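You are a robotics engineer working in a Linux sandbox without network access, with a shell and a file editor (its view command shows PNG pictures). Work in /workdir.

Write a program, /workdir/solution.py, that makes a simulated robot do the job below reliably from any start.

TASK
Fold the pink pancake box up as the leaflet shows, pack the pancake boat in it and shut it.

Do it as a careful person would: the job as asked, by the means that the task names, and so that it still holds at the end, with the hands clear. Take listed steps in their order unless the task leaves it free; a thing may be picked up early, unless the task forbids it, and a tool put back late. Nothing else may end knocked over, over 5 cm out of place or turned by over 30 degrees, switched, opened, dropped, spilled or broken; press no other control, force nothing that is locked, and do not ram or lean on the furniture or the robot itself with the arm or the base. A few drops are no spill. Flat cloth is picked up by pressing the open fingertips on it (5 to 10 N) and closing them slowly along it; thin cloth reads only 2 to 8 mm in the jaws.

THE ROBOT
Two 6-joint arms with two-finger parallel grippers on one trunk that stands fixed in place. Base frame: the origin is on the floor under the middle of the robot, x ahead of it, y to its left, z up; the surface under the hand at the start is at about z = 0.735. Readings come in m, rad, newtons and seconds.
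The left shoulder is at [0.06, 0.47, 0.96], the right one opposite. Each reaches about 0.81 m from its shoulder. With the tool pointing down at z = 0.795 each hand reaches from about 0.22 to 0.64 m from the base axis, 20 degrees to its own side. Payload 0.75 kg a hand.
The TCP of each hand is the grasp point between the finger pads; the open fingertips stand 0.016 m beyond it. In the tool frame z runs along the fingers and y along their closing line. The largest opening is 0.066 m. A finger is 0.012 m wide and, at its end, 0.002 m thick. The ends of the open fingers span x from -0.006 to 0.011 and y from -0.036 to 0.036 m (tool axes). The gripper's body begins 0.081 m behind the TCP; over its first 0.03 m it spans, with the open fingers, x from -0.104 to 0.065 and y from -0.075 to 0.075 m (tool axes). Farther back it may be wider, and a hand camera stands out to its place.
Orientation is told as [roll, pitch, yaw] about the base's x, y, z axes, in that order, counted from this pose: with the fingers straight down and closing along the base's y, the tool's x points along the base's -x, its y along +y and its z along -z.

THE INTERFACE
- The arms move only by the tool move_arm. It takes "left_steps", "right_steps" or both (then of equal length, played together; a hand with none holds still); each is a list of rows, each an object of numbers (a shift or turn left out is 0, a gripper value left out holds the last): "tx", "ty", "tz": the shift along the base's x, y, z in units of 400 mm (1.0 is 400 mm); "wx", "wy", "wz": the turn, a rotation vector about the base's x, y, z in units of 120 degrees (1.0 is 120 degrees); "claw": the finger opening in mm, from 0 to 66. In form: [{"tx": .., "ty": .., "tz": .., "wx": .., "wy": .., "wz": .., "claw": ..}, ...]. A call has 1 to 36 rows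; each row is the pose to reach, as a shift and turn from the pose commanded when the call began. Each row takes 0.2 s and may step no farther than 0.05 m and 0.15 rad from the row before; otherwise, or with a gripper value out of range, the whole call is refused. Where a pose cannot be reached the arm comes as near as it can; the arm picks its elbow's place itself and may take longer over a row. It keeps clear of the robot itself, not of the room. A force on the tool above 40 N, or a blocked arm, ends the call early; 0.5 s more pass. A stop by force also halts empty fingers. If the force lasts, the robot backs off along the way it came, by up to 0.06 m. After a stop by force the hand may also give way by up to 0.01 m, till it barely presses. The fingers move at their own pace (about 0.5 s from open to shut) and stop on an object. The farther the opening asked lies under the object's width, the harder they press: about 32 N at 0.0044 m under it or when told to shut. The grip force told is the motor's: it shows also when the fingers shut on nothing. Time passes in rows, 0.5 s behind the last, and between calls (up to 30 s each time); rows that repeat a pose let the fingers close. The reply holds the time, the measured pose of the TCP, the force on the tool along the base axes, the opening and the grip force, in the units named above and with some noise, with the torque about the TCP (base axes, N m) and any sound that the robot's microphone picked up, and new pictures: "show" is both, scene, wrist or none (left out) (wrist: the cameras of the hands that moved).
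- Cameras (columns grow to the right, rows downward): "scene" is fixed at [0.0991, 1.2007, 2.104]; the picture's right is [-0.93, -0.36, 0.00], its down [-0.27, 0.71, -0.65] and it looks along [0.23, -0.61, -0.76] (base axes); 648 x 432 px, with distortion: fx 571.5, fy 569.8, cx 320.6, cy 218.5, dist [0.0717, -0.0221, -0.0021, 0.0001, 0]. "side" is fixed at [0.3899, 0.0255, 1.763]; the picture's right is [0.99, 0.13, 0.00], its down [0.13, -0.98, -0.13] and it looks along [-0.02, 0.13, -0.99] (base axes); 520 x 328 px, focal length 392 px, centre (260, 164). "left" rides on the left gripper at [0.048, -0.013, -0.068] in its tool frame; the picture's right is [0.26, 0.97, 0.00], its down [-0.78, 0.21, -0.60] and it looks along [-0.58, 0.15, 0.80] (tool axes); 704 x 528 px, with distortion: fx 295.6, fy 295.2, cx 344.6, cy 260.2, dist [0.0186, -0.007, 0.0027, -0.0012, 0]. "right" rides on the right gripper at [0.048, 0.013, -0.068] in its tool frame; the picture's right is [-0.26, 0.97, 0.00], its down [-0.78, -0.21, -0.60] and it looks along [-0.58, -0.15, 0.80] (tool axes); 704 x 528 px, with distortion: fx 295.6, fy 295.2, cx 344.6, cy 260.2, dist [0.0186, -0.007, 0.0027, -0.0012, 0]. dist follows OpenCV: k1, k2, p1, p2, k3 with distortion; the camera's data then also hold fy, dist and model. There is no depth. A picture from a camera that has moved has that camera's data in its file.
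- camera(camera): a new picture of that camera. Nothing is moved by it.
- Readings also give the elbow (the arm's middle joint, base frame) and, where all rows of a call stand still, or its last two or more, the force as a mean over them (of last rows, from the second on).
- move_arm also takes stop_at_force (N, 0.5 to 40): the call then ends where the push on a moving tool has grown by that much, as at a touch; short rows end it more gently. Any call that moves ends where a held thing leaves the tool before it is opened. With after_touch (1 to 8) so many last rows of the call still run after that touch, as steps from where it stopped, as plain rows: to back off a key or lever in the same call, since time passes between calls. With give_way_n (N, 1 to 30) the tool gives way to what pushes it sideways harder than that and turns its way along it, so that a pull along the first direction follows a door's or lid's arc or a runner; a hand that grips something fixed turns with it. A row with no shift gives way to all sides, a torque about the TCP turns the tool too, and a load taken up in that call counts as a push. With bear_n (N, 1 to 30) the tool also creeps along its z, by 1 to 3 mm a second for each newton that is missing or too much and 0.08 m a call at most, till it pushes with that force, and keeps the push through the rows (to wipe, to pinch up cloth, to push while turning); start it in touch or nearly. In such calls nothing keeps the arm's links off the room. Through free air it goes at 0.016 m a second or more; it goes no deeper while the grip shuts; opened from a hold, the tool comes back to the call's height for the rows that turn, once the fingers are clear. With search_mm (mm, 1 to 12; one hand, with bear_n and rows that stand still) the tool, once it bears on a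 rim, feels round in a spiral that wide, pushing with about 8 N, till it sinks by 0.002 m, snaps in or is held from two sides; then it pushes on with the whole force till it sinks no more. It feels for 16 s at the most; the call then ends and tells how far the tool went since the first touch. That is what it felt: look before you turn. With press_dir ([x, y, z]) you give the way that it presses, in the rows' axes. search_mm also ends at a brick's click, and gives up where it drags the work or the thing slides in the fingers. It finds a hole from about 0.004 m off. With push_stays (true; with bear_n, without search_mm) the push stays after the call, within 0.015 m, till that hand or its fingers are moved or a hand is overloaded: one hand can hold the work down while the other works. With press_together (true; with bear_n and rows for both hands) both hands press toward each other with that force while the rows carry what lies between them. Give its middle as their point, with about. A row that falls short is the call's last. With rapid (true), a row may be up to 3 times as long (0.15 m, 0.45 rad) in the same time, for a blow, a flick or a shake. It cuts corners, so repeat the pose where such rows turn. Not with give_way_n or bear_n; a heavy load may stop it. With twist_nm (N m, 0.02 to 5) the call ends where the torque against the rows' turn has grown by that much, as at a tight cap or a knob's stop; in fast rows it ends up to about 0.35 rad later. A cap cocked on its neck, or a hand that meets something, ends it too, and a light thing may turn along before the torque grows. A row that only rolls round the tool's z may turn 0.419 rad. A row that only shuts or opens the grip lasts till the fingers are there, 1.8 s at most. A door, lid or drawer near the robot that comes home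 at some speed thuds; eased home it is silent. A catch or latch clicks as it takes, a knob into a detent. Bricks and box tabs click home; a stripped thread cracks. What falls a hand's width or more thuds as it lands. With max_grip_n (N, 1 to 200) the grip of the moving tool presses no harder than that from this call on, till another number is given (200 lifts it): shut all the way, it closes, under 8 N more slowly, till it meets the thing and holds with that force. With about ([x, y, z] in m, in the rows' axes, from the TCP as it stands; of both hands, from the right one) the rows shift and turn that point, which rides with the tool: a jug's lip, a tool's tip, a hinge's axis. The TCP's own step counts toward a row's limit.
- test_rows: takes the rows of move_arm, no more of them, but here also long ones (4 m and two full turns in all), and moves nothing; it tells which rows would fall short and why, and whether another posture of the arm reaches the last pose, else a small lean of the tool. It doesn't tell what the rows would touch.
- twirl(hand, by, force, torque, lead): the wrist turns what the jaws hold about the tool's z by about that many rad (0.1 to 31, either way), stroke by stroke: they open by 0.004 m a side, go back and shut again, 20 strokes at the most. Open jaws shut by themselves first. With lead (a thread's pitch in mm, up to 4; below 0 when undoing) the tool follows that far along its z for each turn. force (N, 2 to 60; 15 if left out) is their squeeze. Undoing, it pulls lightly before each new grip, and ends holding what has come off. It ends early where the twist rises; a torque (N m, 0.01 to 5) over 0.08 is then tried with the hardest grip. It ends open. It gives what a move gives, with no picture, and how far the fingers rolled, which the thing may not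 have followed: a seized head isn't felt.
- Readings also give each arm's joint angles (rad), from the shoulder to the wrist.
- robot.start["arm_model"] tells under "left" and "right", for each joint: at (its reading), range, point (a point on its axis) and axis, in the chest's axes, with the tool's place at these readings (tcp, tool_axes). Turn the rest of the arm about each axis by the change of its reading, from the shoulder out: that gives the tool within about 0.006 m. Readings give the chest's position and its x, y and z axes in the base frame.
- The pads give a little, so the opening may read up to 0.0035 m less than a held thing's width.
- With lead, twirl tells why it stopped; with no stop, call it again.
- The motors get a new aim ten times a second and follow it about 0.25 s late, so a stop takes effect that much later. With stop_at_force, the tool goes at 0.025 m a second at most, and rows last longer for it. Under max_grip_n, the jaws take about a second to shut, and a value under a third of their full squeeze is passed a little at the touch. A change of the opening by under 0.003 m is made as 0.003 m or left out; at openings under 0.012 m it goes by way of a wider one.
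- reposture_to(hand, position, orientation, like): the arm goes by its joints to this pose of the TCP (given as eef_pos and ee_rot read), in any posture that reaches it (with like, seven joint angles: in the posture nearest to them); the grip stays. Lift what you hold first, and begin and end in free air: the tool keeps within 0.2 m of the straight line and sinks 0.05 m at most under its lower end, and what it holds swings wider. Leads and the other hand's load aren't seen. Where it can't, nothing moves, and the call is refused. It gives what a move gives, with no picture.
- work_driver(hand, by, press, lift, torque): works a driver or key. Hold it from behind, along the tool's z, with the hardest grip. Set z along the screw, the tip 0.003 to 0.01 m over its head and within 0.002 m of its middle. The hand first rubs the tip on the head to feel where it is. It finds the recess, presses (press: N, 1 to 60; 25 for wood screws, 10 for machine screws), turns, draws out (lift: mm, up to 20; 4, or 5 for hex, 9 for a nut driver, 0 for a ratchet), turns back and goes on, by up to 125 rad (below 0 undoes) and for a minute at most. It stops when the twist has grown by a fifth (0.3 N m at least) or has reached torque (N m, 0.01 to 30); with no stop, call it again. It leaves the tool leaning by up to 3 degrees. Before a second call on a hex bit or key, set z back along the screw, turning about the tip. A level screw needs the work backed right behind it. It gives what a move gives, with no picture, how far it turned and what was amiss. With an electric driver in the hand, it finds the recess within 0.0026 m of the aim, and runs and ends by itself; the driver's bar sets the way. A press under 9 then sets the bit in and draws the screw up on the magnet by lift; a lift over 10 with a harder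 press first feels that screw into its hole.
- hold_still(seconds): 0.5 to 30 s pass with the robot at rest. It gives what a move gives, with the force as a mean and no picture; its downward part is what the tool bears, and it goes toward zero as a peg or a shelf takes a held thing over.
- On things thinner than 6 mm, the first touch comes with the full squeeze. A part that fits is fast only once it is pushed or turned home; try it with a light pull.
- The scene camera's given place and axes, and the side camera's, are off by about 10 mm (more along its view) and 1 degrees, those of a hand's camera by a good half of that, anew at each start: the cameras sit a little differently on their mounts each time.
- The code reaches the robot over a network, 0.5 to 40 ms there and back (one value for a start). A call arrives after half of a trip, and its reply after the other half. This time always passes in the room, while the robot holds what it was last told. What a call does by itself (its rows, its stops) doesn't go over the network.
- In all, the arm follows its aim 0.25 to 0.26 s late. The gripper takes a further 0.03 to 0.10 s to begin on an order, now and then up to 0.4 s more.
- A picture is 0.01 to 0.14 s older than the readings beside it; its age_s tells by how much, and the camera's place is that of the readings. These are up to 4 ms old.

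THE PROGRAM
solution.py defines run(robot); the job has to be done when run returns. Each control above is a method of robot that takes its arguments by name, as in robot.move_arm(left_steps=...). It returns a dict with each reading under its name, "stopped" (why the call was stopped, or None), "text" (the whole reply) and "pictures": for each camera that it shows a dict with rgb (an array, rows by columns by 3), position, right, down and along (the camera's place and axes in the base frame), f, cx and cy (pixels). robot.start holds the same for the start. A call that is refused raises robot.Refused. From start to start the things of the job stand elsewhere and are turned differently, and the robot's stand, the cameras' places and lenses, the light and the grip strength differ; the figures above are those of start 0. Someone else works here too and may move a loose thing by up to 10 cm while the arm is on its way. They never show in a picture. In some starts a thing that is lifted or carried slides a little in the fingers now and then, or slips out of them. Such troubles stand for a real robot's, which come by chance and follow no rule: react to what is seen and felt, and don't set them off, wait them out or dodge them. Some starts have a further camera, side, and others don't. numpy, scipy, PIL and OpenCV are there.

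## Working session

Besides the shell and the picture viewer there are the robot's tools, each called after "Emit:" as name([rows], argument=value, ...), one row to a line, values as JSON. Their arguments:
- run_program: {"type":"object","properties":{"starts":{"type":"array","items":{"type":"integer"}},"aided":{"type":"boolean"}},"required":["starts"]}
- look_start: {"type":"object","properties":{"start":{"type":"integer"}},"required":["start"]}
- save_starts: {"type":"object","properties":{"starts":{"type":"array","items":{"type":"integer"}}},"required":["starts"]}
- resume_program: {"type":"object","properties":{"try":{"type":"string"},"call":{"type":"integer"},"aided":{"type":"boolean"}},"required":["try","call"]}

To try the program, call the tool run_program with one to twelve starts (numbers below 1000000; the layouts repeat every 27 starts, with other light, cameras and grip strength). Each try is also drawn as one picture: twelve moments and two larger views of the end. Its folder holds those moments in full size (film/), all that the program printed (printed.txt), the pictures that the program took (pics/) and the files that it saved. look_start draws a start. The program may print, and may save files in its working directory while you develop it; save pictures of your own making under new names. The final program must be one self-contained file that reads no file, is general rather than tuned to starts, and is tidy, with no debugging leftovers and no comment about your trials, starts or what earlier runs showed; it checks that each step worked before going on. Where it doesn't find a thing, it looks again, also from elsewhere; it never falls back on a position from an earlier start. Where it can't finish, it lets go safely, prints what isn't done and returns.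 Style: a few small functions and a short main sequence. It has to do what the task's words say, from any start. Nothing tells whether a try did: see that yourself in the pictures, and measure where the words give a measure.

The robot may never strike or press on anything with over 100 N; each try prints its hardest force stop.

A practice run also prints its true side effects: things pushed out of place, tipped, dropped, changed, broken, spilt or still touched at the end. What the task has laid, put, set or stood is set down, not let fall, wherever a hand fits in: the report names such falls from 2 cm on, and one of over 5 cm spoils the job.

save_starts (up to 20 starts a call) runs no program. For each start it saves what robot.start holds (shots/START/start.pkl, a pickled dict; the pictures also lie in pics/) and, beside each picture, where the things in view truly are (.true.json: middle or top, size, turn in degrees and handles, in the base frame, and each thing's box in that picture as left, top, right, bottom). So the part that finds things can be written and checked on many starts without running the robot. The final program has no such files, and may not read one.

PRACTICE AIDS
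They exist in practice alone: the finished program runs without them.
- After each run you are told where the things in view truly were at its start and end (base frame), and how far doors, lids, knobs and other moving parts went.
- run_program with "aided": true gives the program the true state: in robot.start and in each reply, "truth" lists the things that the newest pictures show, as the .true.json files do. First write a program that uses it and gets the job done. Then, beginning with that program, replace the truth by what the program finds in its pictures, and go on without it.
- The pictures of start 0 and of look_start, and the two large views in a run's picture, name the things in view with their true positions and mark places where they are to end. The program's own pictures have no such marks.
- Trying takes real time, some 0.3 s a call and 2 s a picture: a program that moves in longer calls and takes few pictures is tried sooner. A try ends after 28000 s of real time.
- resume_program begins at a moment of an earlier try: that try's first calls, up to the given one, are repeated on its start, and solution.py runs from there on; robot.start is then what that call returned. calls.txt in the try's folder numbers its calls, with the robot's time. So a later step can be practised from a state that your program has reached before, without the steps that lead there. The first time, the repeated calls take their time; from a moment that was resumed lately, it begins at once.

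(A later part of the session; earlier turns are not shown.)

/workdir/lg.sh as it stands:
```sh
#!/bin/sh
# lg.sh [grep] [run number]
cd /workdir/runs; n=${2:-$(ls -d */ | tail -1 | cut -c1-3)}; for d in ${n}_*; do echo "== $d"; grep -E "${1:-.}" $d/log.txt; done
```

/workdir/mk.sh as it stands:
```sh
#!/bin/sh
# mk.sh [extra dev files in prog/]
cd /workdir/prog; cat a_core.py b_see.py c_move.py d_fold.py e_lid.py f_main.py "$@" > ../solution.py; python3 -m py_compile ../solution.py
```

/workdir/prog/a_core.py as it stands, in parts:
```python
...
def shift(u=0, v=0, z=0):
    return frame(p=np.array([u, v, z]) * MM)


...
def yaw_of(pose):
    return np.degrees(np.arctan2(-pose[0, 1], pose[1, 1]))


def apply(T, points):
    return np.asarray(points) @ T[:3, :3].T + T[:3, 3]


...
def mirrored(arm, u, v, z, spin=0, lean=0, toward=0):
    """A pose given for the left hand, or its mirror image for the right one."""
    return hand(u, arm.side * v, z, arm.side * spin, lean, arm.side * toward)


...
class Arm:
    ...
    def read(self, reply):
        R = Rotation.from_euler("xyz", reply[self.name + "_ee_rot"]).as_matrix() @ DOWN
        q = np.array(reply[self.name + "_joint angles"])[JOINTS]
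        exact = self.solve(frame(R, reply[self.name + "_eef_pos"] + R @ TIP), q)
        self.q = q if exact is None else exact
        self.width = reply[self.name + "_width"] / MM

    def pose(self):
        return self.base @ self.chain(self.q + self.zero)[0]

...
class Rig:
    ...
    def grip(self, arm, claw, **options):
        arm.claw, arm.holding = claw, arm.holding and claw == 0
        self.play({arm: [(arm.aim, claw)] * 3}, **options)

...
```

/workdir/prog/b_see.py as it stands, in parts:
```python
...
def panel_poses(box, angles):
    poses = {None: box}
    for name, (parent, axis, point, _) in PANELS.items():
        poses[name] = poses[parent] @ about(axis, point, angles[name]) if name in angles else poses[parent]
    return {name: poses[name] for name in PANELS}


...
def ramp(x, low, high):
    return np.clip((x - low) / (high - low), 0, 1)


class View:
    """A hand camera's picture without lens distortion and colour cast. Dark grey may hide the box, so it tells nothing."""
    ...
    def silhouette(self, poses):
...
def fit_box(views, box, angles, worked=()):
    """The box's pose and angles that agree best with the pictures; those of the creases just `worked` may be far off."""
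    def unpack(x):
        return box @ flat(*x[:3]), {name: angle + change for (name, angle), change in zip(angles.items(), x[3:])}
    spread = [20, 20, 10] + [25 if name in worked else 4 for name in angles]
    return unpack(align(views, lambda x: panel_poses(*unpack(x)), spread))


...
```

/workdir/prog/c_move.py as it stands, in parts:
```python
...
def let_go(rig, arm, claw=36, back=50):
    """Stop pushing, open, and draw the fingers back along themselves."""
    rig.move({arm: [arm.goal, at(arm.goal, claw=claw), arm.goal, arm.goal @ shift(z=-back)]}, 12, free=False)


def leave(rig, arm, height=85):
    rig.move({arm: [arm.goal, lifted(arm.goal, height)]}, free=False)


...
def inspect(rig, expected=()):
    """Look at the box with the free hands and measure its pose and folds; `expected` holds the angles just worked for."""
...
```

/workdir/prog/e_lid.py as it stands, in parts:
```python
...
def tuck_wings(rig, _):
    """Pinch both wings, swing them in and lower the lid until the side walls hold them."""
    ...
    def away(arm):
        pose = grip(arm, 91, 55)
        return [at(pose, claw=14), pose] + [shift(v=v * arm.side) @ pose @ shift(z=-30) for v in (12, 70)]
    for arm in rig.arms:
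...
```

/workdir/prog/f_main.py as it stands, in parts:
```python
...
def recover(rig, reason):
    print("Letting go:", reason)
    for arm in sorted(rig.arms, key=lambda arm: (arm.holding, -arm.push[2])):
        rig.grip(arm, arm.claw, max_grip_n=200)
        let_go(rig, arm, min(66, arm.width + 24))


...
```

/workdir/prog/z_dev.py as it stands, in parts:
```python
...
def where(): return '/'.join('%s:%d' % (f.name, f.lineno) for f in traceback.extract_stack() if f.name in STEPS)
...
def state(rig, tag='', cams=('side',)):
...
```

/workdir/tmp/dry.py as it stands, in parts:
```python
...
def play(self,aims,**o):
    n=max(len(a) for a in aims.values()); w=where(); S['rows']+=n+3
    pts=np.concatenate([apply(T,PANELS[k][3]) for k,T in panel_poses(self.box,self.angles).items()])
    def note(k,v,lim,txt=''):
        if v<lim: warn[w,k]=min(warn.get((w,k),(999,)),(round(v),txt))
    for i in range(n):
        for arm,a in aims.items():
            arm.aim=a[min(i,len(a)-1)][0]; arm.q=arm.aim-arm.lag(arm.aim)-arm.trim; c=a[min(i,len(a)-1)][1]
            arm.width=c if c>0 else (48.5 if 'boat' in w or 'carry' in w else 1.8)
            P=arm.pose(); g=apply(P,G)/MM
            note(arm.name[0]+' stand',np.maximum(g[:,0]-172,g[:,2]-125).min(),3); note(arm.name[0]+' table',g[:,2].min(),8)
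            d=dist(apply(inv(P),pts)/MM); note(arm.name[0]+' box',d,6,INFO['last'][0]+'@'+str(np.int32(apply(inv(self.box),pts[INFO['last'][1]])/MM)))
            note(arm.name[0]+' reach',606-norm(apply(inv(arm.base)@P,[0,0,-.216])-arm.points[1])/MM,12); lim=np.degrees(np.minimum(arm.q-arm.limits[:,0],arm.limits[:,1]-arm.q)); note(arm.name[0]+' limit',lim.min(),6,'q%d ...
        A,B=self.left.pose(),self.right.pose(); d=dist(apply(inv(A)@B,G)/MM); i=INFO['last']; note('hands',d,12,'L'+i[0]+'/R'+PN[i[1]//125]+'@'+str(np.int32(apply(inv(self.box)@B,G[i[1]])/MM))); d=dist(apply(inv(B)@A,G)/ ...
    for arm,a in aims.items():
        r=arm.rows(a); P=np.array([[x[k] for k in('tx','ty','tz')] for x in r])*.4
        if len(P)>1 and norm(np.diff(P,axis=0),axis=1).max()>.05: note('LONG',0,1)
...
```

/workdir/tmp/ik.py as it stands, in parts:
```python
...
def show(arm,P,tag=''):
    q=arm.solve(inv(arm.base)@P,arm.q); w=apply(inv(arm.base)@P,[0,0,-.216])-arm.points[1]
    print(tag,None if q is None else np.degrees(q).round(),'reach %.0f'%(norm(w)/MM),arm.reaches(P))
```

```bash
cd /workdir; cat > tmp/sim.py <<'EOF'
"""load(run, step) gives a rig at that step with a fake robot; rows are printed by show."""
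import sys,pickle
for f in 'a_core b_see c_move d_fold e_lid f_main'.split(): exec(compile(open(f'/workdir/prog/{f}.py').read(),f,'exec'))
np.set_printoptions(suppress=True, linewidth=170)
LOG=[]
def play(self,aims,**o):
    n=max(len(a) for a in aims.values())
    for i in range(n):
        for arm,a in aims.items():
            arm.aim=a[min(i,len(a)-1)][0]; arm.q=arm.aim-arm.lag(arm.aim)-arm.trim; c=a[min(i,len(a)-1)][1]
            arm.width=c if c>0 else 1.8
            LOG.append((arm.name,i,arm.q.copy(),arm.pose()))
Rig.play=play; Rig.sync=lambda s,a:None; Rig.look=lambda s,a:None; Rig.wait=lambda s,t:None
def measure(views,box,angles,expected): return box,{**angles,**expected}
agreement=lambda *a:1
def load(run,step):
    d=pickle.load(open('/workdir/runs/%s/step%d.pkl'%(run,step),'rb')); rig=Rig.__new__(Rig); rig.__dict__.update(d['rig'])
    rig.arms=rig.left,rig.right=Arm.__new__(Arm),Arm.__new__(Arm)
    for a,v in zip(rig.arms,d['arms']): a.holding=False; a.__dict__.update(v)
    return rig
def dump(name,every=1):
    for n,i,q,P in [l for l in LOG if l[0]==name][::every]:
        print(i,np.degrees(q).round().astype(int),(P[:3,3]/MM).round().astype(int),P[:3,2].round(2),'wrist',(apply(P,[0,0,-.216])/MM).round().astype(int))
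EOF
cat > tmp/s1.py <<'EOF'
exec(open('/workdir/tmp/sim.py').read())
rig=load('052_start10',12); print(np.degrees(rig.left.limits).round())
tuck_wings(rig,None); dump('left',6); LOG.clear(); print(); inspect(rig); dump('left')
EOF
python3 tmp/s1.py
```

```text
[[-175.  175.]
 [-104.   70.]
 [   2.  178.]
 [-175.  175.]
 [-105.  126.]
 [-175.  175.]]
0 [ 41   9 105  19  51 -59] [349 142 184] [ 0.02 -0.37 -0.93] wrist [344 222 385]
6 [ 38  26  81  20  79 -55] [371 137 175] [-0.28 -0.22 -0.93] wrist [432 184 377]
12 [ 34  46  49  19  93 -53] [456 116 164] [-0.29 -0.21 -0.93] wrist [519 161 366]
4 [ 35  46  54  19  87 -55] [447 110 135] [-0.29 -0.21 -0.93] wrist [510 155 337]
1 [ 36  41  60  19  83 -50] [442 110 148] [-0.24 -0.23 -0.94] wrist [494 159 352]
7 [ 42  30  79   8  64 -14] [417 106 150] [ 0.01 -0.18 -0.98] wrist [415 146 362]
13 [50 28 84 -7 57 29] [399  94 139] [ 0.19 -0.08 -0.98] wrist [358 112 350]
0 [ 54  28  81 -14  61  61] [395  79 153] [ 0.27 -0.02 -0.96] wrist [337  84 361]
6 [ 61  24  94 -35  50  84] [375  79 140] [ 0.5  -0.02 -0.86] wrist [267  83 327]
12 [ 69  27 103 -61  49 112] [358  82 112] [ 0.7   0.01 -0.71] wrist [207  81 266]
18 [ 75  34 107 -81  58 136] [347  82  93] [ 0.86  0.01 -0.51] wrist [161  80 203]
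2 [ 79  38 109 -86  65 145] [334  85  86] [ 0.92  0.01 -0.39] wrist [135  83 170]
8 [ 80  33 119 -87  66 151] [315 123  95] [ 0.92  0.01 -0.39] wrist [117 121 179]

0 [ 80  30 126 -90  65 155] [314 154  92] [ 0.92  0.01 -0.4 ] wrist [116 153 178]
1 [ 80  30 126 -90  65 155] [314 154  92] [ 0.92  0.01 -0.4 ] wrist [116 153 178]
2 [ 79  28 129 -93  61 153] [314 154  92] [ 0.9  -0.05 -0.43] wrist [120 166 185]
3 [ 77  25 131 -97  57 150] [314 155  92] [ 0.88 -0.11 -0.47] wrist [124 178 193]
4 [  75   23  134 -101   52  148] [314 155  92] [ 0.85 -0.16 -0.5 ] wrist [130 190 200]
5 [  73   21  136 -105   48  145] [314 155  92] [ 0.81 -0.21 -0.54] wrist [138 201 208]
6 [  71   18  137 -109   43  142] [313 155  91] [ 0.77 -0.26 -0.58] wrist [146 211 216]
7 [  69   16  138 -113   38  139] [313 155  91] [ 0.73 -0.3  -0.61] wrist [155 221 224]
8 [  66   14  139 -116   32  136] [313 156  91] [ 0.68 -0.34 -0.65] wrist [166 228 232]
9 [  63   13  139 -119   26  132] [312 156  91] [ 0.63 -0.37 -0.69] wrist [177 235 239]
10 [  60   11  138 -121   20  128] [314 152  94] [ 0.57 -0.4  -0.72] wrist [191 238 249]
11 [  58   10  137 -122   14  122] [314 152  94] [ 0.51 -0.42 -0.75] wrist [204 242 256]
12 [  55    9  136 -117    8  112] [314 152  94] [ 0.45 -0.43 -0.78] wrist [217 245 263]
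13 [ 53   9 134 -74   2  63] [314 151  95] [ 0.39 -0.44 -0.81] wrist [231 246 270]
14 [ 50  10 132  17   6 -33] [314 154  87] [ 0.31 -0.42 -0.85] wrist [246 245 270]
15 [ 49  11 130  26  12 -48] [313 154  87] [ 0.25 -0.42 -0.87] wrist [260 244 275]
16 [ 47  12 127  28  18 -54] [313 154  86] [ 0.18 -0.41 -0.9 ] wrist [274 241 280]
17 [ 46  13 124  27  24 -58] [313 154  86] [ 0.11 -0.38 -0.92] wrist [289 237 284]
18 [ 45  14 121  26  30 -62] [313 154  86] [ 0.05 -0.36 -0.93] wrist [303 231 287]
19 [ 44  16 117  24  36 -65] [313 154  86] [-0.02 -0.33 -0.94] wrist [316 225 290]
20 [ 43  14 114  22  40 -63] [325 150 113] [-0.   -0.34 -0.94] wrist [325 224 316]
21 [ 42  13 111  21  44 -61] [335 148 131] [-0.   -0.34 -0.94] wrist [335 222 334]
22 [ 42  13 108  20  48 -60] [345 146 150] [-0.   -0.34 -0.94] wrist [345 220 353]
23 [ 42  13 108  20  48 -60] [345 146 150] [-0.   -0.34 -0.94] wrist [345 220 353]
```

```bash
cd /workdir; python3 - <<'EOF'
import re
s=open('tmp/dry.py').read()
s=s.replace("lim=np.degrees(","note(arm.name[0]+' q5',np.degrees(arm.q[4]),16); lim=np.degrees(")
open('tmp/dry.py','w').write(s)
s=open('prog/e_lid.py').read()
s=s.replace("@ pose @ shift(z=-30) for v in (12, 70)]","@ pose @ shift(z=-30) for v in (12, 70)] + [mirrored(arm, -20, 160, 130, 0, 12, 90)]")
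open('prog/e_lid.py','w').write(s)
EOF
python3 tmp/dry.py 10 21 | tr ';' '\n'
```

```text
The boat is packed and the box is shut.
10 793s fold_back_ear/hold r box 3 knuckle@[ 65 -84  54]
 fold_back_ear/prise r box 3 knuckle@[ 65 -84  54]
 fold_back_ear/overfold r box 3 knuckle@[ 65 -84  54]
 fold_back_ear/leave r box 3 knuckle@[ 65 -84  54]
 fold_tray/bend_back l stand 0 
 fold_tray/fold_front l box 2 rail@[171  86 100]
 fold_front/hold l box 5 rail@[52 84 67]
 fold_front/overfold l box 5 rail@[52 84 67]
 fold_front/leave l box 5 rail@[52 84 67]
 fold_tray/fold_front_ear l q5 15 
 fold_tray/fold_front_ear hands 8 Lhousing/Rhousing@[-103   -6  170]
 fold_front_ear/let_go l q5 15 
 fold_tray/fold_front_ear r q5 15 
 fold_front_ear/let_go r q5 15 
 fold_side/hold_back l box 3 knuckle@[-38  90  58]
 lift_side/prise l box 3 knuckle@[-38  90  58]
 fold_side/lift_side l box 3 knuckle@[-38  90  58]
 fold_side/roll_side r box -5 knuckle@[ -29 -199   66]
 fold_side/roll_side r q5 13 
 roll_side/grip r box 5 knuckle@[-57 -94  57]
 roll_side/let_go r box 5 knuckle@[-57 -94  57]
 fold_side/let_go l box 3 knuckle@[-38  90  58]
 fold_side/roll_side l box -5 knuckle@[-29 199  66]
 fold_side/roll_side l q5 13 
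 fill/set_lid_back l box -17 knuckle@[ 60  35 226]
 shut/hold r box 3 knuckle@[ -8 -90 137]
 shut/lower_lid l box -17 knuckle@[-64  47 151]
 shut/lower_lid l q5 15 
 lower_lid/leave l box -15 knuckle@[-64  35 151]
 shut/leave r box 5 knuckle@[ -1 -88 134]
The boat is packed and the box is shut.
21 838s lay_out/calibrate l q5 16 
 park_boat/take_boat r limit 3 q2
 take_boat/grip r limit 3 q2
 park_boat/carry r limit 5 q2
 slide/drag r limit 4 q2
 fold_back_ear/hold r box 3 knuckle@[ 65 -84  54]
 fold_back_ear/prise r box 3 knuckle@[ 65 -84  54]
 fold_back_ear/overfold r box 3 knuckle@[ 65 -84  54]
 fold_back_ear/leave r box 3 knuckle@[ 65 -84  54]
 fold_tray/bend_back l stand 0 
 fold_tray/fold_front l box 2 rail@[171  86 100]
 fold_front/hold l box 5 rail@[52 84 67]
 fold_front/overfold l box 5 rail@[52 84 67]
 fold_front/leave l box 5 rail@[52 84 67]
 fold_tray/fold_front_ear l q5 15 
 fold_tray/fold_front_ear hands 8 Lhousing/Rhousing@[-103   -6  170]
 fold_tray/fold_front_ear r q5 15 
 fold_front_ear/let_go l q5 15 
 fold_front_ear/let_go r q5 15 
 fold_side/hold_back l box 3 knuckle@[-38  90  58]
 lift_side/prise l box 3 knuckle@[-38  90  58]
 fold_side/lift_side l box 3 knuckle@[-38  90  58]
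 fold_side/roll_side r box -5 knuckle@[ -29 -199   66]
 fold_side/roll_side r q5 13 
 roll_side/grip r box 5 knuckle@[-57 -94  57]
 roll_side/let_go r box 5 knuckle@[-57 -94  57]
 fold_side/let_go l box 3 knuckle@[-38  90  58]
 fold_side/roll_side l box -5 knuckle@[-29 199  66]
 fold_side/roll_side l q5 12 
 fill/set_lid_back l box -17 knuckle@[ 60  35 226]
 shut/hold r box 3 knuckle@[ -8 -90 137]
 shut/lower_lid l box -17 knuckle@[-64  47 151]
 shut/lower_lid l q5 15 
 lower_lid/leave l box -15 knuckle@[-64  35 151]
 shut/leave r box 5 knuckle@[ -1 -88 134]
```

```bash
cd /workdir; python3 - <<'EOF'
s=open('prog/f_main.py').read()
s=s.replace('''        rig.grip(arm, arm.claw, max_grip_n=200)
        let_go(rig, arm, min(66, arm.width + 24))
''','''        with suppress(Mishap):
            rig.grip(arm, arm.claw, max_grip_n=200)
            let_go(rig, arm, min(66, arm.width + 24))
        with suppress(Mishap):
            leave(rig, arm, 120)
''')
open('prog/f_main.py','w').write(s)
s=open('prog/a_core.py').read()
s=s.replace("import re\n","import re\nfrom contextlib import suppress\n")
open('prog/a_core.py','w').write(s)
EOF
cat > prog/x.py <<'EOF'
RESUME,STOP=('052_start10',12),13
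_work=work
def work(rig,arm,w,speed):
    _work(rig,arm,w,speed)
    state(rig,where().split('/')[-1],['side'])
EOF
./mk.sh z_dev.py x.py
```

```text
(no output)
```

Emit:
resume_program(try="052_start10", call=366, aided=true)

```text
start 10: the program ran to its end; ended at 887 s after 49 calls; force stops 0; side effects: none; picture: runs/053_start10/film.png
truly, at the start (base frame, m): pink pancake box middle [0.305, 0.002, 0.736], turned -92.0 degrees; pancake boat middle [0.484, -0.24, 0.753], turned 55.0 degrees; pink pancake box inside top [0.309, 0.001, 0.738], turned -92.0 degrees; pink pancake box left outer wall middle [0.309, 0.129, 0.736], turned to -0.0 degrees (shut 90.0, open 0.0); pink pancake box left back ear middle [0.395, 0.12, 0.736], turned to 0.0 degrees (shut 90.0, open 0.0); pink pancake box left wall top middle [0.31, 0.161, 0.736], turned to 0.0 degrees (shut 90.0, open 0.0); pink pancake box left inner wall middle [0.311, 0.193, 0.736], turned to 0.0 degrees (shut 90.0, open 0.0); pink pancake box right inner wall middle [0.3, -0.19, 0.736], turned to 0.0 degrees (shut 90.0, open 0.0); pink pancake box back wall middle [0.393, -0.001, 0.736], turned to -0.0 degrees (shut 90.0, open 0.0); pink pancake box left front ear middle [0.222, 0.125, 0.736], turned to -0.0 degrees (shut 90.0, open 0.0); pink pancake box right wall top middle [0.301, -0.158, 0.736], turned to 0.0 degrees (shut 90.0, open 0.0); pink pancake box left lid wing middle [0.484, 0.105, 0.736], turned to 0.0 degrees (shut 90.0, open 0.0); pink pancake box right outer wall middle [0.302, -0.126, 0.736], turned to -0.0 degrees (shut 90.0, open 0.0); pink pancake box front wall middle [0.218, 0.004, 0.736], turned to 0.0 degrees (shut 90.0, open 0.0); pink pancake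 box right back ear middle [0.389, -0.122, 0.736], turned to 0.0 degrees (shut 90.0, open 0.0); pink pancake box lid middle [0.48, -0.003, 0.736], turned to -0.0 degrees (shut 90.0, open 0.0)
truly, at the end (base frame, m): pink pancake box middle [0.369, 0.008, 0.737], turned -91.0 degrees; pancake boat middle [0.382, 0.004, 0.756], turned 88.0 degrees; pink pancake box inside top [0.373, 0.008, 0.738], turned -91.0 degrees; pink pancake box right lid wing middle [0.385, -0.087, 0.841], turned to 68.2 degrees (shut 90.0, open 0.0); pink pancake box right wall top middle [0.366, -0.087, 0.795], turned to 84.3 degrees (shut 90.0, open 0.0); pink pancake box right outer wall middle [0.366, -0.09, 0.766], turned to 89.5 degrees (shut 90.0, open 0.0); pink pancake box right inner wall middle [0.367, -0.083, 0.767], turned to 95.0 degrees (shut 90.0, open 0.0); pink pancake box right back ear middle [0.399, -0.088, 0.764], turned to 89.5 degrees (shut 90.0, open 0.0); pink pancake box lid middle [0.406, 0.007, 0.848], turned to 22.1 degrees (shut 90.0, open 0.0); pink pancake box tuck flap middle [0.36, 0.009, 0.91], turned to 47.2 degrees (shut 90.0, open 0.0); pink pancake box back wall middle [0.428, 0.007, 0.766], turned to 90.2 degrees (shut 90.0, open 0.0); pink pancake box front wall middle [0.31, 0.01, 0.765], turned to 89.5 degrees (shut 90.0, open 0.0); pink pancake box left lid wing middle [0.392, 0.108, 0.842], turned to 52.2 degrees (shut 90.0, open 0.0); pink pancake box left wall top middle [0.371, 0.104, 0.794], turned to 94.8 degrees (shut 90.0, open 0.0); pink pancake box left inner wall middle [0.371, 0.1, 0.765], turned to 84.4 degrees (shut 90.0, open 0.0); pink pancake box left back ear middle [0.404, 0.103, 0.764], turned to 89.5 degrees (shut 90.0,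 open 0.0)
truly, parts that move: pink pancake box left outer wall turns from 90 (shut) to 0 (open) degrees: -0 at the start, -0.1 to 90.7 on the way, 89.5 at the end; pink pancake box left back ear turns from 90 (shut) to 0 (open) degrees: 0 at the start, 0 to 98.2 on the way, 89.5 at the end; pink pancake box left wall top turns from 90 (shut) to 0 (open) degrees: 0 at the start, 0 to 98.8 on the way, 94.8 at the end; pink pancake box left inner wall turns from 90 (shut) to 0 (open) degrees: 0 at the start, 0 to 108.9 on the way, 84.4 at the end; pink pancake box right inner wall turns from 90 (shut) to 0 (open) degrees: 0 at the start, 0 to 108.5 on the way, 95 at the end; pink pancake box back wall turns from 90 (shut) to 0 (open) degrees: -0 at the start, -0 to 91.3 on the way, 90.2 at the end; pink pancake box left front ear turns from 90 (shut) to 0 (open) degrees: -0 at the start, -0 to 103.6 on the way, 89.5 at the end; pink pancake box right wall top turns from 90 (shut) to 0 (open) degrees: 0 at the start, 0 to 94.3 on the way, 84.3 at the end
Letting go: the box is not to be seen
```

```bash
cd /workdir; ./lg.sh; ls runs/053_start10/pics | tail -40 | grep png
```

```text
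== 053_start10
#366 0s STEP 12 tuck_wings
#382 812s see[achieve] 0.84 box 363,-5,-1.0 err 0.2,0.1,-0.3 lid=29 LG=76(82) RG=82(84) RR=90(82)
#382 812s STEP 13 shut
#389 826s see[shut] 0.84 box 364,-10,-0.8 err 0.9,-4.8,-0.1 lid=28(29) RR=90(82)
#392 836s crease_tuck:1099 moved -1,5,0.1 t0 RR=82 RG=81 RW=90 RI=98 RbE=90 RfE=90 LG=81 lid=29 LR=91 b=91 f=90 LI=89 LW=90 |l [-6 70 185] e[1 0 1] F[-3 3 3] w49.8 |r [9 -94 60] e[0 -4 -2] F[0 0 21] w0.0
#395 842s crease_tuck:1102 moved 1,6,-1.6 t0 RR=84 RI=95 LG=63 tuck=82 LR=97 LfE=90 LI=83 |l [-22 72 149] e[15 2 20] F[-4 2 24] w4.7 |r [8 -93 59] e[-1 -4 -3] F[-1 0 23] w0.0
#398 851s crease_tuck:1104 moved 0,7,-1.0 t0 LG=61 tuck=66 |l [-25 72 156] e[19 2 13] F[11 -8 3] w2.0 |r [7 -92 60] e[-2 -3 -2] F[0 2 18] w0.0
#409 875s FAILED the box is not to be seen
#409 875s RECOVER the box is not to be seen
418_right.png
434_left.png
435_right.png
443_left.png
446_scene.png
449_scene.png
452_scene.png
456_left.png
457_left.png
459_left.png
461_left.png
463_left.png
```

View /workdir/runs/053_start10/film.png

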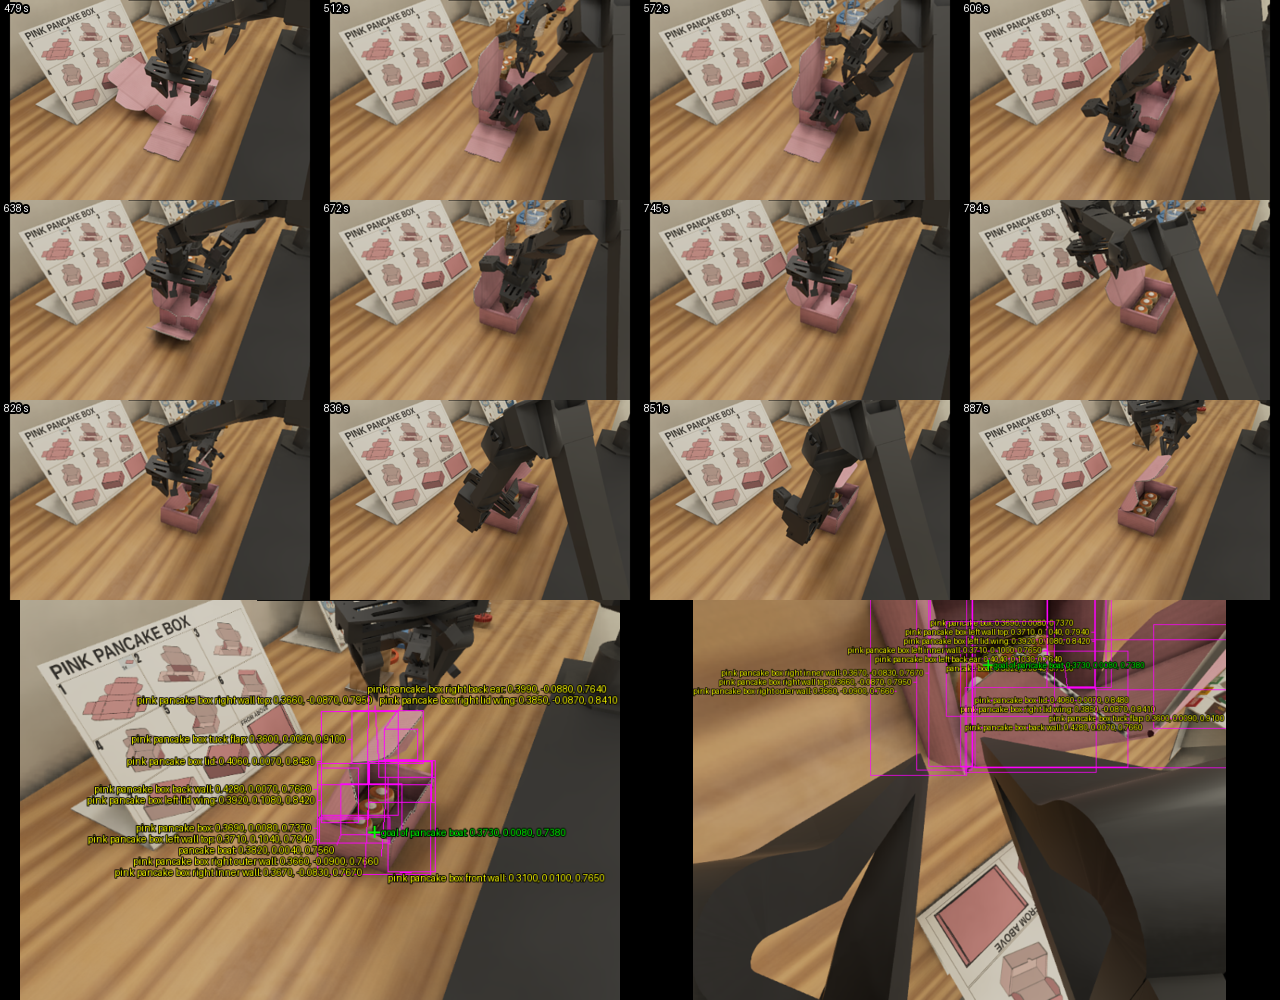

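```bash
cd /workdir; cat tmp/t.py | head -40; cat > tmp/ov.py <<'EOF'
"""ov.py see.pkl... : overlay of true (green) and found (red) silhouettes"""
exec(open('/workdir/tmp/sim.py').read())
class A: pass
def loadv(raw):
    a=A(); a.balance=raw['balance']; a.pose=lambda:raw['camera']; a.mount=np.eye(4); a.q=raw['q']; a.width=raw['width']
    return View(dict(raw,rgb=cv2.imdecode(raw['rgb'],1)),a)
if __name__=='__main__':
    ims=[]
    for f in sys.argv[1:]:
        d=pickle.load(open(f,'rb'))
        for raw in d['views']:
            v=loadv(raw); im=np.clip(v.rgb,0,255).astype(np.uint8).copy()
            for (b,a),c in (((d['box'],d['angles']),(0,255,0)),(d['got'],(255,0,0))):
                cs,_=cv2.findContours(v.silhouette(panel_poses(b,a)),cv2.RETR_LIST,cv2.CHAIN_APPROX_NONE); cv2.drawContours(im,cs,-1,c,1)
            ims.append(im)
    ims+=[ims[0]*0]*(len(ims)%2)
    cv2.imwrite('/workdir/tmp/a.png',np.vstack([np.hstack(ims[i:i+2]) for i in range(0,len(ims),2)])[...,::-1])
EOF
python3 tmp/ov.py runs/053_start10/see382.pkl runs/053_start10/see389.pkl
```

```text
import pickle,glob,json,sys
sys.path.insert(0,'/workdir/tmp')
import cam
for f in 'a_core b_see c_move'.split(): exec(open(f'/workdir/prog/{f}.py').read())
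out=[]
for s in range(27):
    d=cam.load(f'/workdir/shots/{s}/pics/000_side.png'); T=cam.campose(d)
    x,y=np.meshgrid(np.arange(520,760),np.arange(-140,141),indexing='ij')
    m=cam.proj(d,T,np.stack([x,y,0*x+735],-1)*MM).astype(np.float32); im=cv2.remap(d['rgb'],m[...,0],m[...,1],1).astype(np.float32)*white_balance(d['rgb'])+1
    w=cv2.erode(np.uint8((im[...,0]<1.15*im[...,1])&(im[...,2]>.8*im[...,1])&(im[...,1]>120)),np.ones((3,3)))
    f=lambda a:int(520+np.argmax(a.sum(1)>3)) if a.sum()>20 else 999
    out.append((f(w[:,55:226]),f(w),s))
print(sorted(out))
def load(r):
    class A: pass
    a=A(); a.balance=r['balance']; a.mount=np.eye(4); a.pose=lambda:r['camera']; a.q=r['q']; a.width=r['width']
    return View(dict(r,rgb=cv2.imdecode(r['rgb'],1)),a)
for f in sorted(glob.glob('/workdir/runs/044_start*/boat*.pkl')):
    view=load(pickle.load(open(f,'rb'))['view'])
    x, y = np.meshgrid(np.arange(200, 760), np.arange(-520, 420), indexing="ij")
    plan = view.pixels(apply(inv(view.camera), np.stack([x, y, np.full(x.shape, 33)], -1) * MM))
    r, g, b = cv2.split(cv2.remap(view.rgb, plan.astype(np.float32), None, cv2.INTER_LINEAR) + 1)
    _, _, stats, middles = cv2.connectedComponentsWithStats(np.uint8((b > 0.78 * g) & (r < 1.25 * g) & (g > 80)))
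    o=''
    for m,s in zip(middles,stats):
        if 130<s[4]<600 and 380<m[1]+200<590 and -330<m[0]-520<-140:
            a=np.linspace(0,6.28,24); ring=[c[np.int32(m[1]+14*np.cos(a)),np.int32(m[0]+14*np.sin(a))] for c in(r,g,b)]
            o+=' (%d,%d a%d rg%.2f bg%.2f)'%(m[1]+200,m[0]-520,s[4],np.median(ring[0]/ring[1]),np.median(ring[2]/ring[1]))
    print(f[20:-4],o)
```

View /workdir/tmp/a.png

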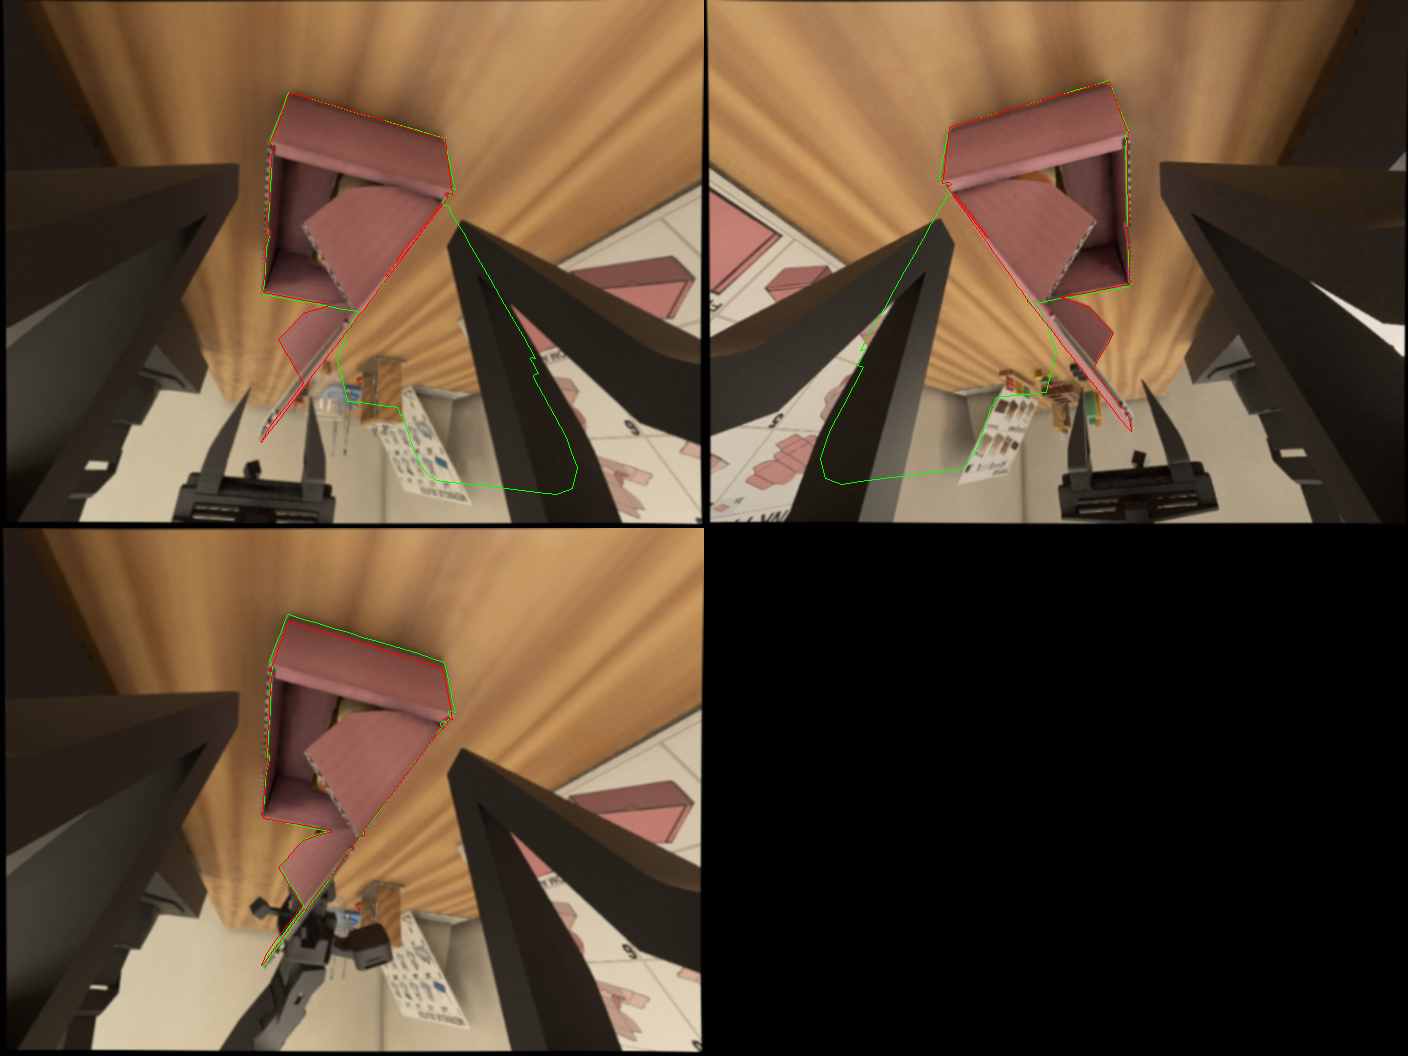

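```bash
cd /workdir; cat > tmp/ev.py <<'EOF'
import glob
src=open('/workdir/tmp/ov.py').read().split("if __name__")[0]; exec(src)
from multiprocessing import Pool
files=sorted(glob.glob('/workdir/runs/05[0-9]_start*/see*.pkl')+glob.glob('/workdir/runs/044_start*/see*.pkl'))
def job(f):
    d=pickle.load(open(f,'rb')); out=[]
    for lo,hi in ((0.72,0.92),(0.72,0.84),(0.70,0.80),(0.74,0.82)):
        es=[]
        for raw in d['views']:
            v=loadv(raw); r,g,b=cv2.split(v.rgb); v.pink=ramp(r/g,1.12,1.2)*ramp(r,55,75)*ramp(b/g,lo,hi)
            box,ang=fit_box([v],d['got'][0],d['got'][1]); E=inv(d['box'])@box
            s=1 if raw['arm']=='left' else -1
            es.append([E[0,3]/MM,s*E[1,3]/MM,s*yaw_of(E),_ag([v],box,ang)])
        out.append(es)
    return f,np.array(out)
exec(open('/workdir/prog/b_see.py').read().split('def agreement')[1].split('def search_box')[0].join(['def _ag','']))
with Pool(4) as p: R=p.map(job,files)
for f,o in R: print(f[14:-4],' | '.join(' '.join('%4.1f'%x for x in e.mean(0)[:3])+' %.2f'%e[:,3].min() for e in o))
A=np.concatenate([o for f,o in R],1); print(np.sqrt((A[...,:3]**2).mean(1)).round(2))
EOF
nproc; time python3 tmp/ev.py
```

```text
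2
044_start10/see050 -0.1  0.1  0.0 0.98 | -0.1  0.5 -0.0 0.99 | -0.2  1.1 -0.1 0.99 | -0.1  0.5 -0.0 0.99
044_start10/see078 -0.5  0.1 -0.0 0.98 | -0.7  0.8 -0.1 0.99 | -0.9  1.3 -0.2 0.99 | -0.8  0.9 -0.2 0.99
044_start10/see099 -0.4 -0.4  0.1 0.98 | -0.7  0.3 -0.0 0.99 | -0.7  0.7 -0.1 0.99 | -0.7  0.3 -0.0 0.99
044_start10/see116 -0.5 -0.5  0.0 0.97 | -0.9  0.4 -0.2 0.99 | -0.8  0.8 -0.2 0.99 | -0.9  0.4 -0.2 0.99
044_start10/see133  0.7 -1.6  0.6 0.95 |  0.4 -0.3  0.4 0.97 |  0.5 -0.2  0.4 0.97 |  0.5 -0.6  0.4 0.96
044_start10/see138 -1.2 -0.9 -0.3 0.94 |  0.3  1.2  0.5 0.95 |  0.4  1.6  0.6 0.95 |  0.2  1.1  0.5 0.95
044_start10/see143  0.5 -0.6  0.5 0.96 |  0.2  0.7  0.3 0.97 |  0.3  1.4  0.4 0.97 |  0.2  0.7  0.4 0.97
044_start10/see167  0.5 -0.9  0.6 0.94 |  0.4  0.5  0.5 0.94 |  0.5  1.7  0.6 0.95 |  0.3  0.4  0.5 0.94
044_start10/see178  0.4 -0.2  0.4 0.96 |  0.7  1.0  0.4 0.97 |  0.8  1.7  0.6 0.97 |  0.7  0.9  0.5 0.97
044_start10/see190 -0.0 -0.2  0.2 0.96 |  0.0  1.0  0.3 0.97 |  0.2  1.8  0.3 0.97 | -0.0  0.9  0.2 0.97
044_start10/see202 -0.2  0.1  0.2 0.96 | -0.1  1.2  0.2 0.97 | -0.1  2.3  0.2 0.98 | -0.1  1.2  0.2 0.97
044_start12/see058 -0.2  0.8 -0.0 0.99 | -0.3  1.1 -0.0 0.99 | -0.6  1.6 -0.0 0.99 | -0.3  1.1 -0.0 0.99
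044_start12/see063 -0.2  0.2  0.1 0.99 | -0.1  0.5  0.1 0.99 | -0.2  1.1  0.0 0.99 | -0.1  0.5  0.1 0.99
044_start12/see068  0.3  0.2  0.1 0.99 |  0.3  0.6  0.1 0.99 |  0.4  0.9  0.1 1.00 |  0.4  0.6  0.1 1.00
044_start12/see073  0.1 -0.0  0.1 0.99 |  0.1  0.4  0.1 1.00 |  0.1  0.8  0.1 1.00 |  0.1  0.3  0.1 1.00
044_start12/see078  0.0  0.2  0.1 0.99 | -0.0  0.6  0.1 0.99 |  0.0  0.9  0.0 1.00 | -0.1  0.6  0.1 0.99
044_start12/see083  0.2  0.2  0.1 0.99 |  0.2  0.6  0.1 0.99 |  0.3  0.9  0.1 1.00 |  0.2  0.5  0.1 1.00
044_start12/see088  1.0  0.1  0.2 0.99 |  1.0  0.4  0.1 0.99 |  1.0  0.9  0.1 1.00 |  1.0  0.4  0.1 1.00
044_start12/see116  0.2  0.5  0.2 0.99 |  0.2  1.0  0.1 0.99 |  0.2  1.3  0.1 0.99 |  0.1  0.9  0.2 0.99
044_start12/see137 -0.3  0.5  0.0 0.98 | -0.2  0.8  0.0 0.99 | -0.2  1.1 -0.0 0.99 | -0.3  0.8  0.0 0.99
044_start12/see157 -0.3  0.4  0.0 0.98 | -0.3  0.8 -0.0 0.99 | -0.2  1.2 -0.1 0.99 | -0.3  0.8 -0.0 0.99
044_start12/see175 -0.0  0.5  0.3 0.98 | -0.0  0.9  0.3 0.99 |  0.1  1.2  0.3 0.99 |  0.0  0.8  0.3 0.99
044_start12/see180  0.1  0.6  0.2 0.99 |  0.1  1.2  0.2 0.99 |  0.1  1.6  0.2 0.99 |  0.3  1.4  0.3 0.99
044_start12/see185  0.5  0.1  0.3 0.99 |  0.3  0.6  0.2 0.99 |  0.2  0.9  0.1 0.99 |  0.3  0.5  0.2 0.99
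044_start12/see190  0.7  0.2  0.2 0.99 |  0.6  0.5  0.2 0.99 |  0.5  1.0  0.1 0.99 |  0.7  0.5  0.2 0.99
044_start12/see206  0.3  0.1  0.3 0.99 |  0.1  0.8  0.1 0.99 |  0.0  1.4 -0.1 0.99 |  0.1  0.6  0.1 0.99
044_start12/see235 -0.0 -0.2  0.3 0.99 | -0.1  0.3  0.2 0.99 | -0.3  0.9  0.0 0.99 | -0.2  0.5  0.2 0.99
044_start12/see250  1.0  0.0  0.5 0.98 |  1.2  0.3  0.5 0.98 |  0.6  1.2  0.2 0.99 |  0.9  0.5  0.4 0.98
044_start9/see063 -0.6  0.2  0.1 0.97 | -0.6  0.6  0.1 0.98 | -0.7  1.1 -0.0 0.99 | -0.6  0.6  0.1 0.99
044_start9/see068 -0.9  0.5  0.0 0.96 | -0.9  0.8 -0.0 0.98 | -1.0  1.0 -0.0 0.98 | -0.9  0.7 -0.0 0.98
044_start9/see073 -0.5 -0.0  0.1 0.98 | -0.6  0.4 -0.0 0.99 | -0.7  0.9 -0.0 0.99 | -0.6  0.4  0.0 0.99
044_start9/see101 -0.1  0.0 -0.0 0.98 | -0.1  0.4 -0.1 0.99 | -0.2  1.1 -0.2 0.99 | -0.2  0.4 -0.1 0.99
044_start9/see118  0.6 -0.3  0.0 0.98 |  0.5  0.3 -0.0 0.99 |  0.4  0.9 -0.2 0.99 |  0.5  0.3 -0.0 0.99
044_start9/see139  1.3 -0.5  0.1 0.97 |  1.2  0.2 -0.0 0.99 |  1.2  0.6 -0.1 0.99 |  1.1  0.2 -0.0 0.99
044_start9/see158  2.0 -1.0  0.7 0.96 |  1.9 -0.5  0.6 0.97 |  1.8  0.2  0.4 0.98 |  2.0 -0.5  0.6 0.97
044_start9/see163  1.4 -0.4  0.2 0.95 |  1.4  0.2  0.2 0.96 |  1.6  0.9  0.3 0.97 |  1.4  0.2  0.2 0.96
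044_start9/see191  2.1 -0.5  0.5 0.96 |  1.7  0.7  0.3 0.97 |  1.6  1.8  0.3 0.98 |  1.7  0.7  0.3 0.97
044_start9/see216  1.7  0.1  0.5 0.95 |  1.9  0.8  0.6 0.96 |  2.2  1.3  0.7 0.97 |  2.2  0.6  0.7 0.96
044_start9/see232  2.1  0.2  0.4 0.96 |  2.7  0.7  0.6 0.97 |  2.6  1.0  0.6 0.97 |  2.6  0.7  0.6 0.97
050_start10/see189  1.0 -0.9  0.7 0.95 |  1.5 -0.2  0.8 0.96 |  1.7  0.3  1.0 0.96 |  1.2 -0.1  0.7 0.96
050_start10/see198  0.4 -0.7  1.1 0.96 |  1.0  0.2  1.3 0.96 |  1.6  0.7  1.6 0.97 |  1.1  0.2  1.3 0.96
050_start10/see209  0.5  0.1  0.4 0.95 |  0.9  0.7  0.6 0.95 |  0.9  1.5  0.6 0.96 |  1.0  0.4  0.6 0.95
050_start10/see218  0.8 -1.3  0.6 0.95 |  1.1 -1.0  0.7 0.97 |  1.1 -0.4  0.7 0.98 |  1.0 -0.8  0.7 0.97
050_start10/see231  1.0 -0.7  0.5 0.95 |  1.1  0.3  0.5 0.95 |  1.3  1.2  0.6 0.96 |  1.3 -0.1  0.6 0.95
050_start10/see242 -0.3 -1.3 -0.0 0.98 | -0.9 -0.5 -0.3 0.98 | -1.7  0.4 -0.7 0.98 | -0.9 -0.4 -0.3 0.98
050_start10/see257 -0.7 -1.1  0.0 0.98 | -1.3 -0.6 -0.2 0.98 | -1.7  0.3 -0.3 0.98 | -1.2 -0.5 -0.2 0.98
050_start10/see274  1.0 -0.1  0.4 0.96 |  0.9  0.6  0.4 0.97 |  1.1  0.5  0.5 0.97 |  0.9  0.6  0.4 0.97
050_start10/see285  0.5 -2.5 -0.3 0.98 | -0.0 -1.4 -0.4 0.99 | -0.4 -1.1 -0.5 0.98 |  0.0 -1.7 -0.5 0.99
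050_start10/see302  0.9 -0.6  0.4 0.97 |  0.6  0.8  0.1 0.98 |  0.3  1.2  0.0 0.98 |  1.0  0.1  0.4 0.98
050_start10/see317  2.3  0.2  0.9 0.95 |  2.7  1.0  1.1 0.96 |  2.3  1.2  1.1 0.96 |  2.2  1.5  0.9 0.96
051_start10/see242 -0.4 -1.4 -0.2 0.98 | -0.7 -0.6 -0.4 0.98 | -1.6  0.4 -0.8 0.98 | -0.7 -0.6 -0.4 0.98
051_start10/see252 -1.0 -0.6  0.2 0.98 | -1.6  0.1 -0.0 0.98 | -2.1  0.7 -0.1 0.99 | -1.5  0.1 -0.0 0.98
051_start10/see278  0.4 -1.1  0.2 0.94 | -0.6 -0.4 -0.2 0.97 | -1.0  0.1 -0.3 0.97 | -0.5 -0.3 -0.2 0.97
051_start10/see287  0.5 -0.2 -0.0 0.96 | -0.6  0.5 -0.5 0.99 | -0.7  1.0 -0.7 0.99 | -0.5  0.5 -0.5 0.99
051_start10/see300  1.1 -0.7  0.5 0.96 |  0.2 -0.1  0.1 0.99 | -0.0  0.4 -0.1 0.99 |  0.3 -0.1  0.1 0.99
051_start10/see307 -0.2 -0.7  0.2 0.95 | -0.7  0.2 -0.1 0.97 | -1.3  0.6 -0.2 0.97 | -0.7  0.1 -0.1 0.97
051_start10/see316  0.4  1.3  0.6 0.95 | -1.1  1.9  0.1 0.99 | -1.4  2.1 -0.1 0.99 | -0.9  1.8  0.1 0.99
051_start10/see329  0.6 -0.4  0.2 0.96 | -0.5  0.3 -0.2 0.99 | -0.7  0.6 -0.3 0.99 | -0.4  0.3 -0.2 0.99
051_start10/see336  0.6 -0.1  0.3 0.95 | -0.0  0.6 -0.0 0.98 | -0.5  1.0 -0.2 0.98 | -0.3  0.6 -0.1 0.98
051_start10/see347 -0.3  0.1  0.3 0.96 | -1.5  0.9 -0.2 0.99 | -1.7  1.4 -0.3 0.99 | -1.5  1.1 -0.2 0.99
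051_start10/see360  0.8  0.1 -0.0 0.96 | -0.4  1.0 -0.5 0.99 | -0.5  1.2 -0.6 0.99 | -0.4  0.9 -0.5 0.99
051_start10/see367  0.6 -0.5  0.3 0.95 | -0.3  0.4 -0.1 0.98 | -0.8  0.8 -0.1 0.98 | -0.4  0.4 -0.1 0.98
052_start10/see242 -0.2 -1.1  0.1 0.98 | -0.9 -0.1 -0.2 0.98 | -1.1  0.6 -0.4 0.98 | -0.9 -0.0 -0.2 0.98
052_start10/see252 -0.0 -0.0  0.0 0.98 | -0.6  0.7 -0.2 0.98 | -1.2  1.1 -0.3 0.98 | -0.6  0.6 -0.2 0.98
052_start10/see278  0.2 -1.5  0.2 0.95 | -0.6 -0.4 -0.1 0.98 | -0.7 -0.0 -0.2 0.98 | -0.5 -0.4 -0.1 0.98
052_start10/see287  0.7 -1.6  0.1 0.96 | -0.1 -0.4 -0.3 0.99 | -0.4  0.1 -0.5 0.99 | -0.2 -0.2 -0.3 0.99
052_start10/see297  0.6 -0.7  0.5 0.97 | -0.8  0.2 -0.0 0.99 | -1.2  0.6 -0.2 0.99 | -0.8  0.3 -0.0 0.99
052_start10/see322  1.9 -2.6  0.1 0.92 |  0.7 -0.9 -0.1 0.98 |  0.3 -0.5 -0.2 0.98 |  0.7 -0.8 -0.1 0.98
052_start10/see333  3.8 -2.5  0.1 0.92 |  1.3 -0.5 -0.3 0.99 |  1.2 -0.1 -0.4 0.99 |  1.1 -0.5 -0.3 0.99
052_start10/see346 -0.7 -1.9 -0.1 0.91 | -1.0 -0.4 -0.5 0.96 | -1.5 -0.0 -0.8 0.96 | -1.2 -0.3 -0.6 0.96
052_start10/see366 -0.7 -1.7  0.2 0.80 | -2.2 -0.4 -0.5 0.87 | -2.1  0.2 -0.5 0.87 | -1.8 -0.3 -0.4 0.87
053_start10/see382  1.1 -4.1  0.2 0.85 |  1.4 -2.0  0.4 0.97 | -0.2 -1.4 -0.2 0.97 |  1.5 -1.9  0.5 0.97
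053_start10/see389  0.2 -4.5 -0.0 0.85 |  0.1 -2.0 -0.3 0.97 | -0.1 -1.4 -0.4 0.97 |  0.1 -1.8 -0.3 0.97
[[1.04 1.22 0.44]
 [1.1  0.95 0.45]
 [1.21 1.28 0.52]
 [1.08 0.96 0.46]]
real	0m45.697s
user	1m27.323s
sys	0m1.083s
```

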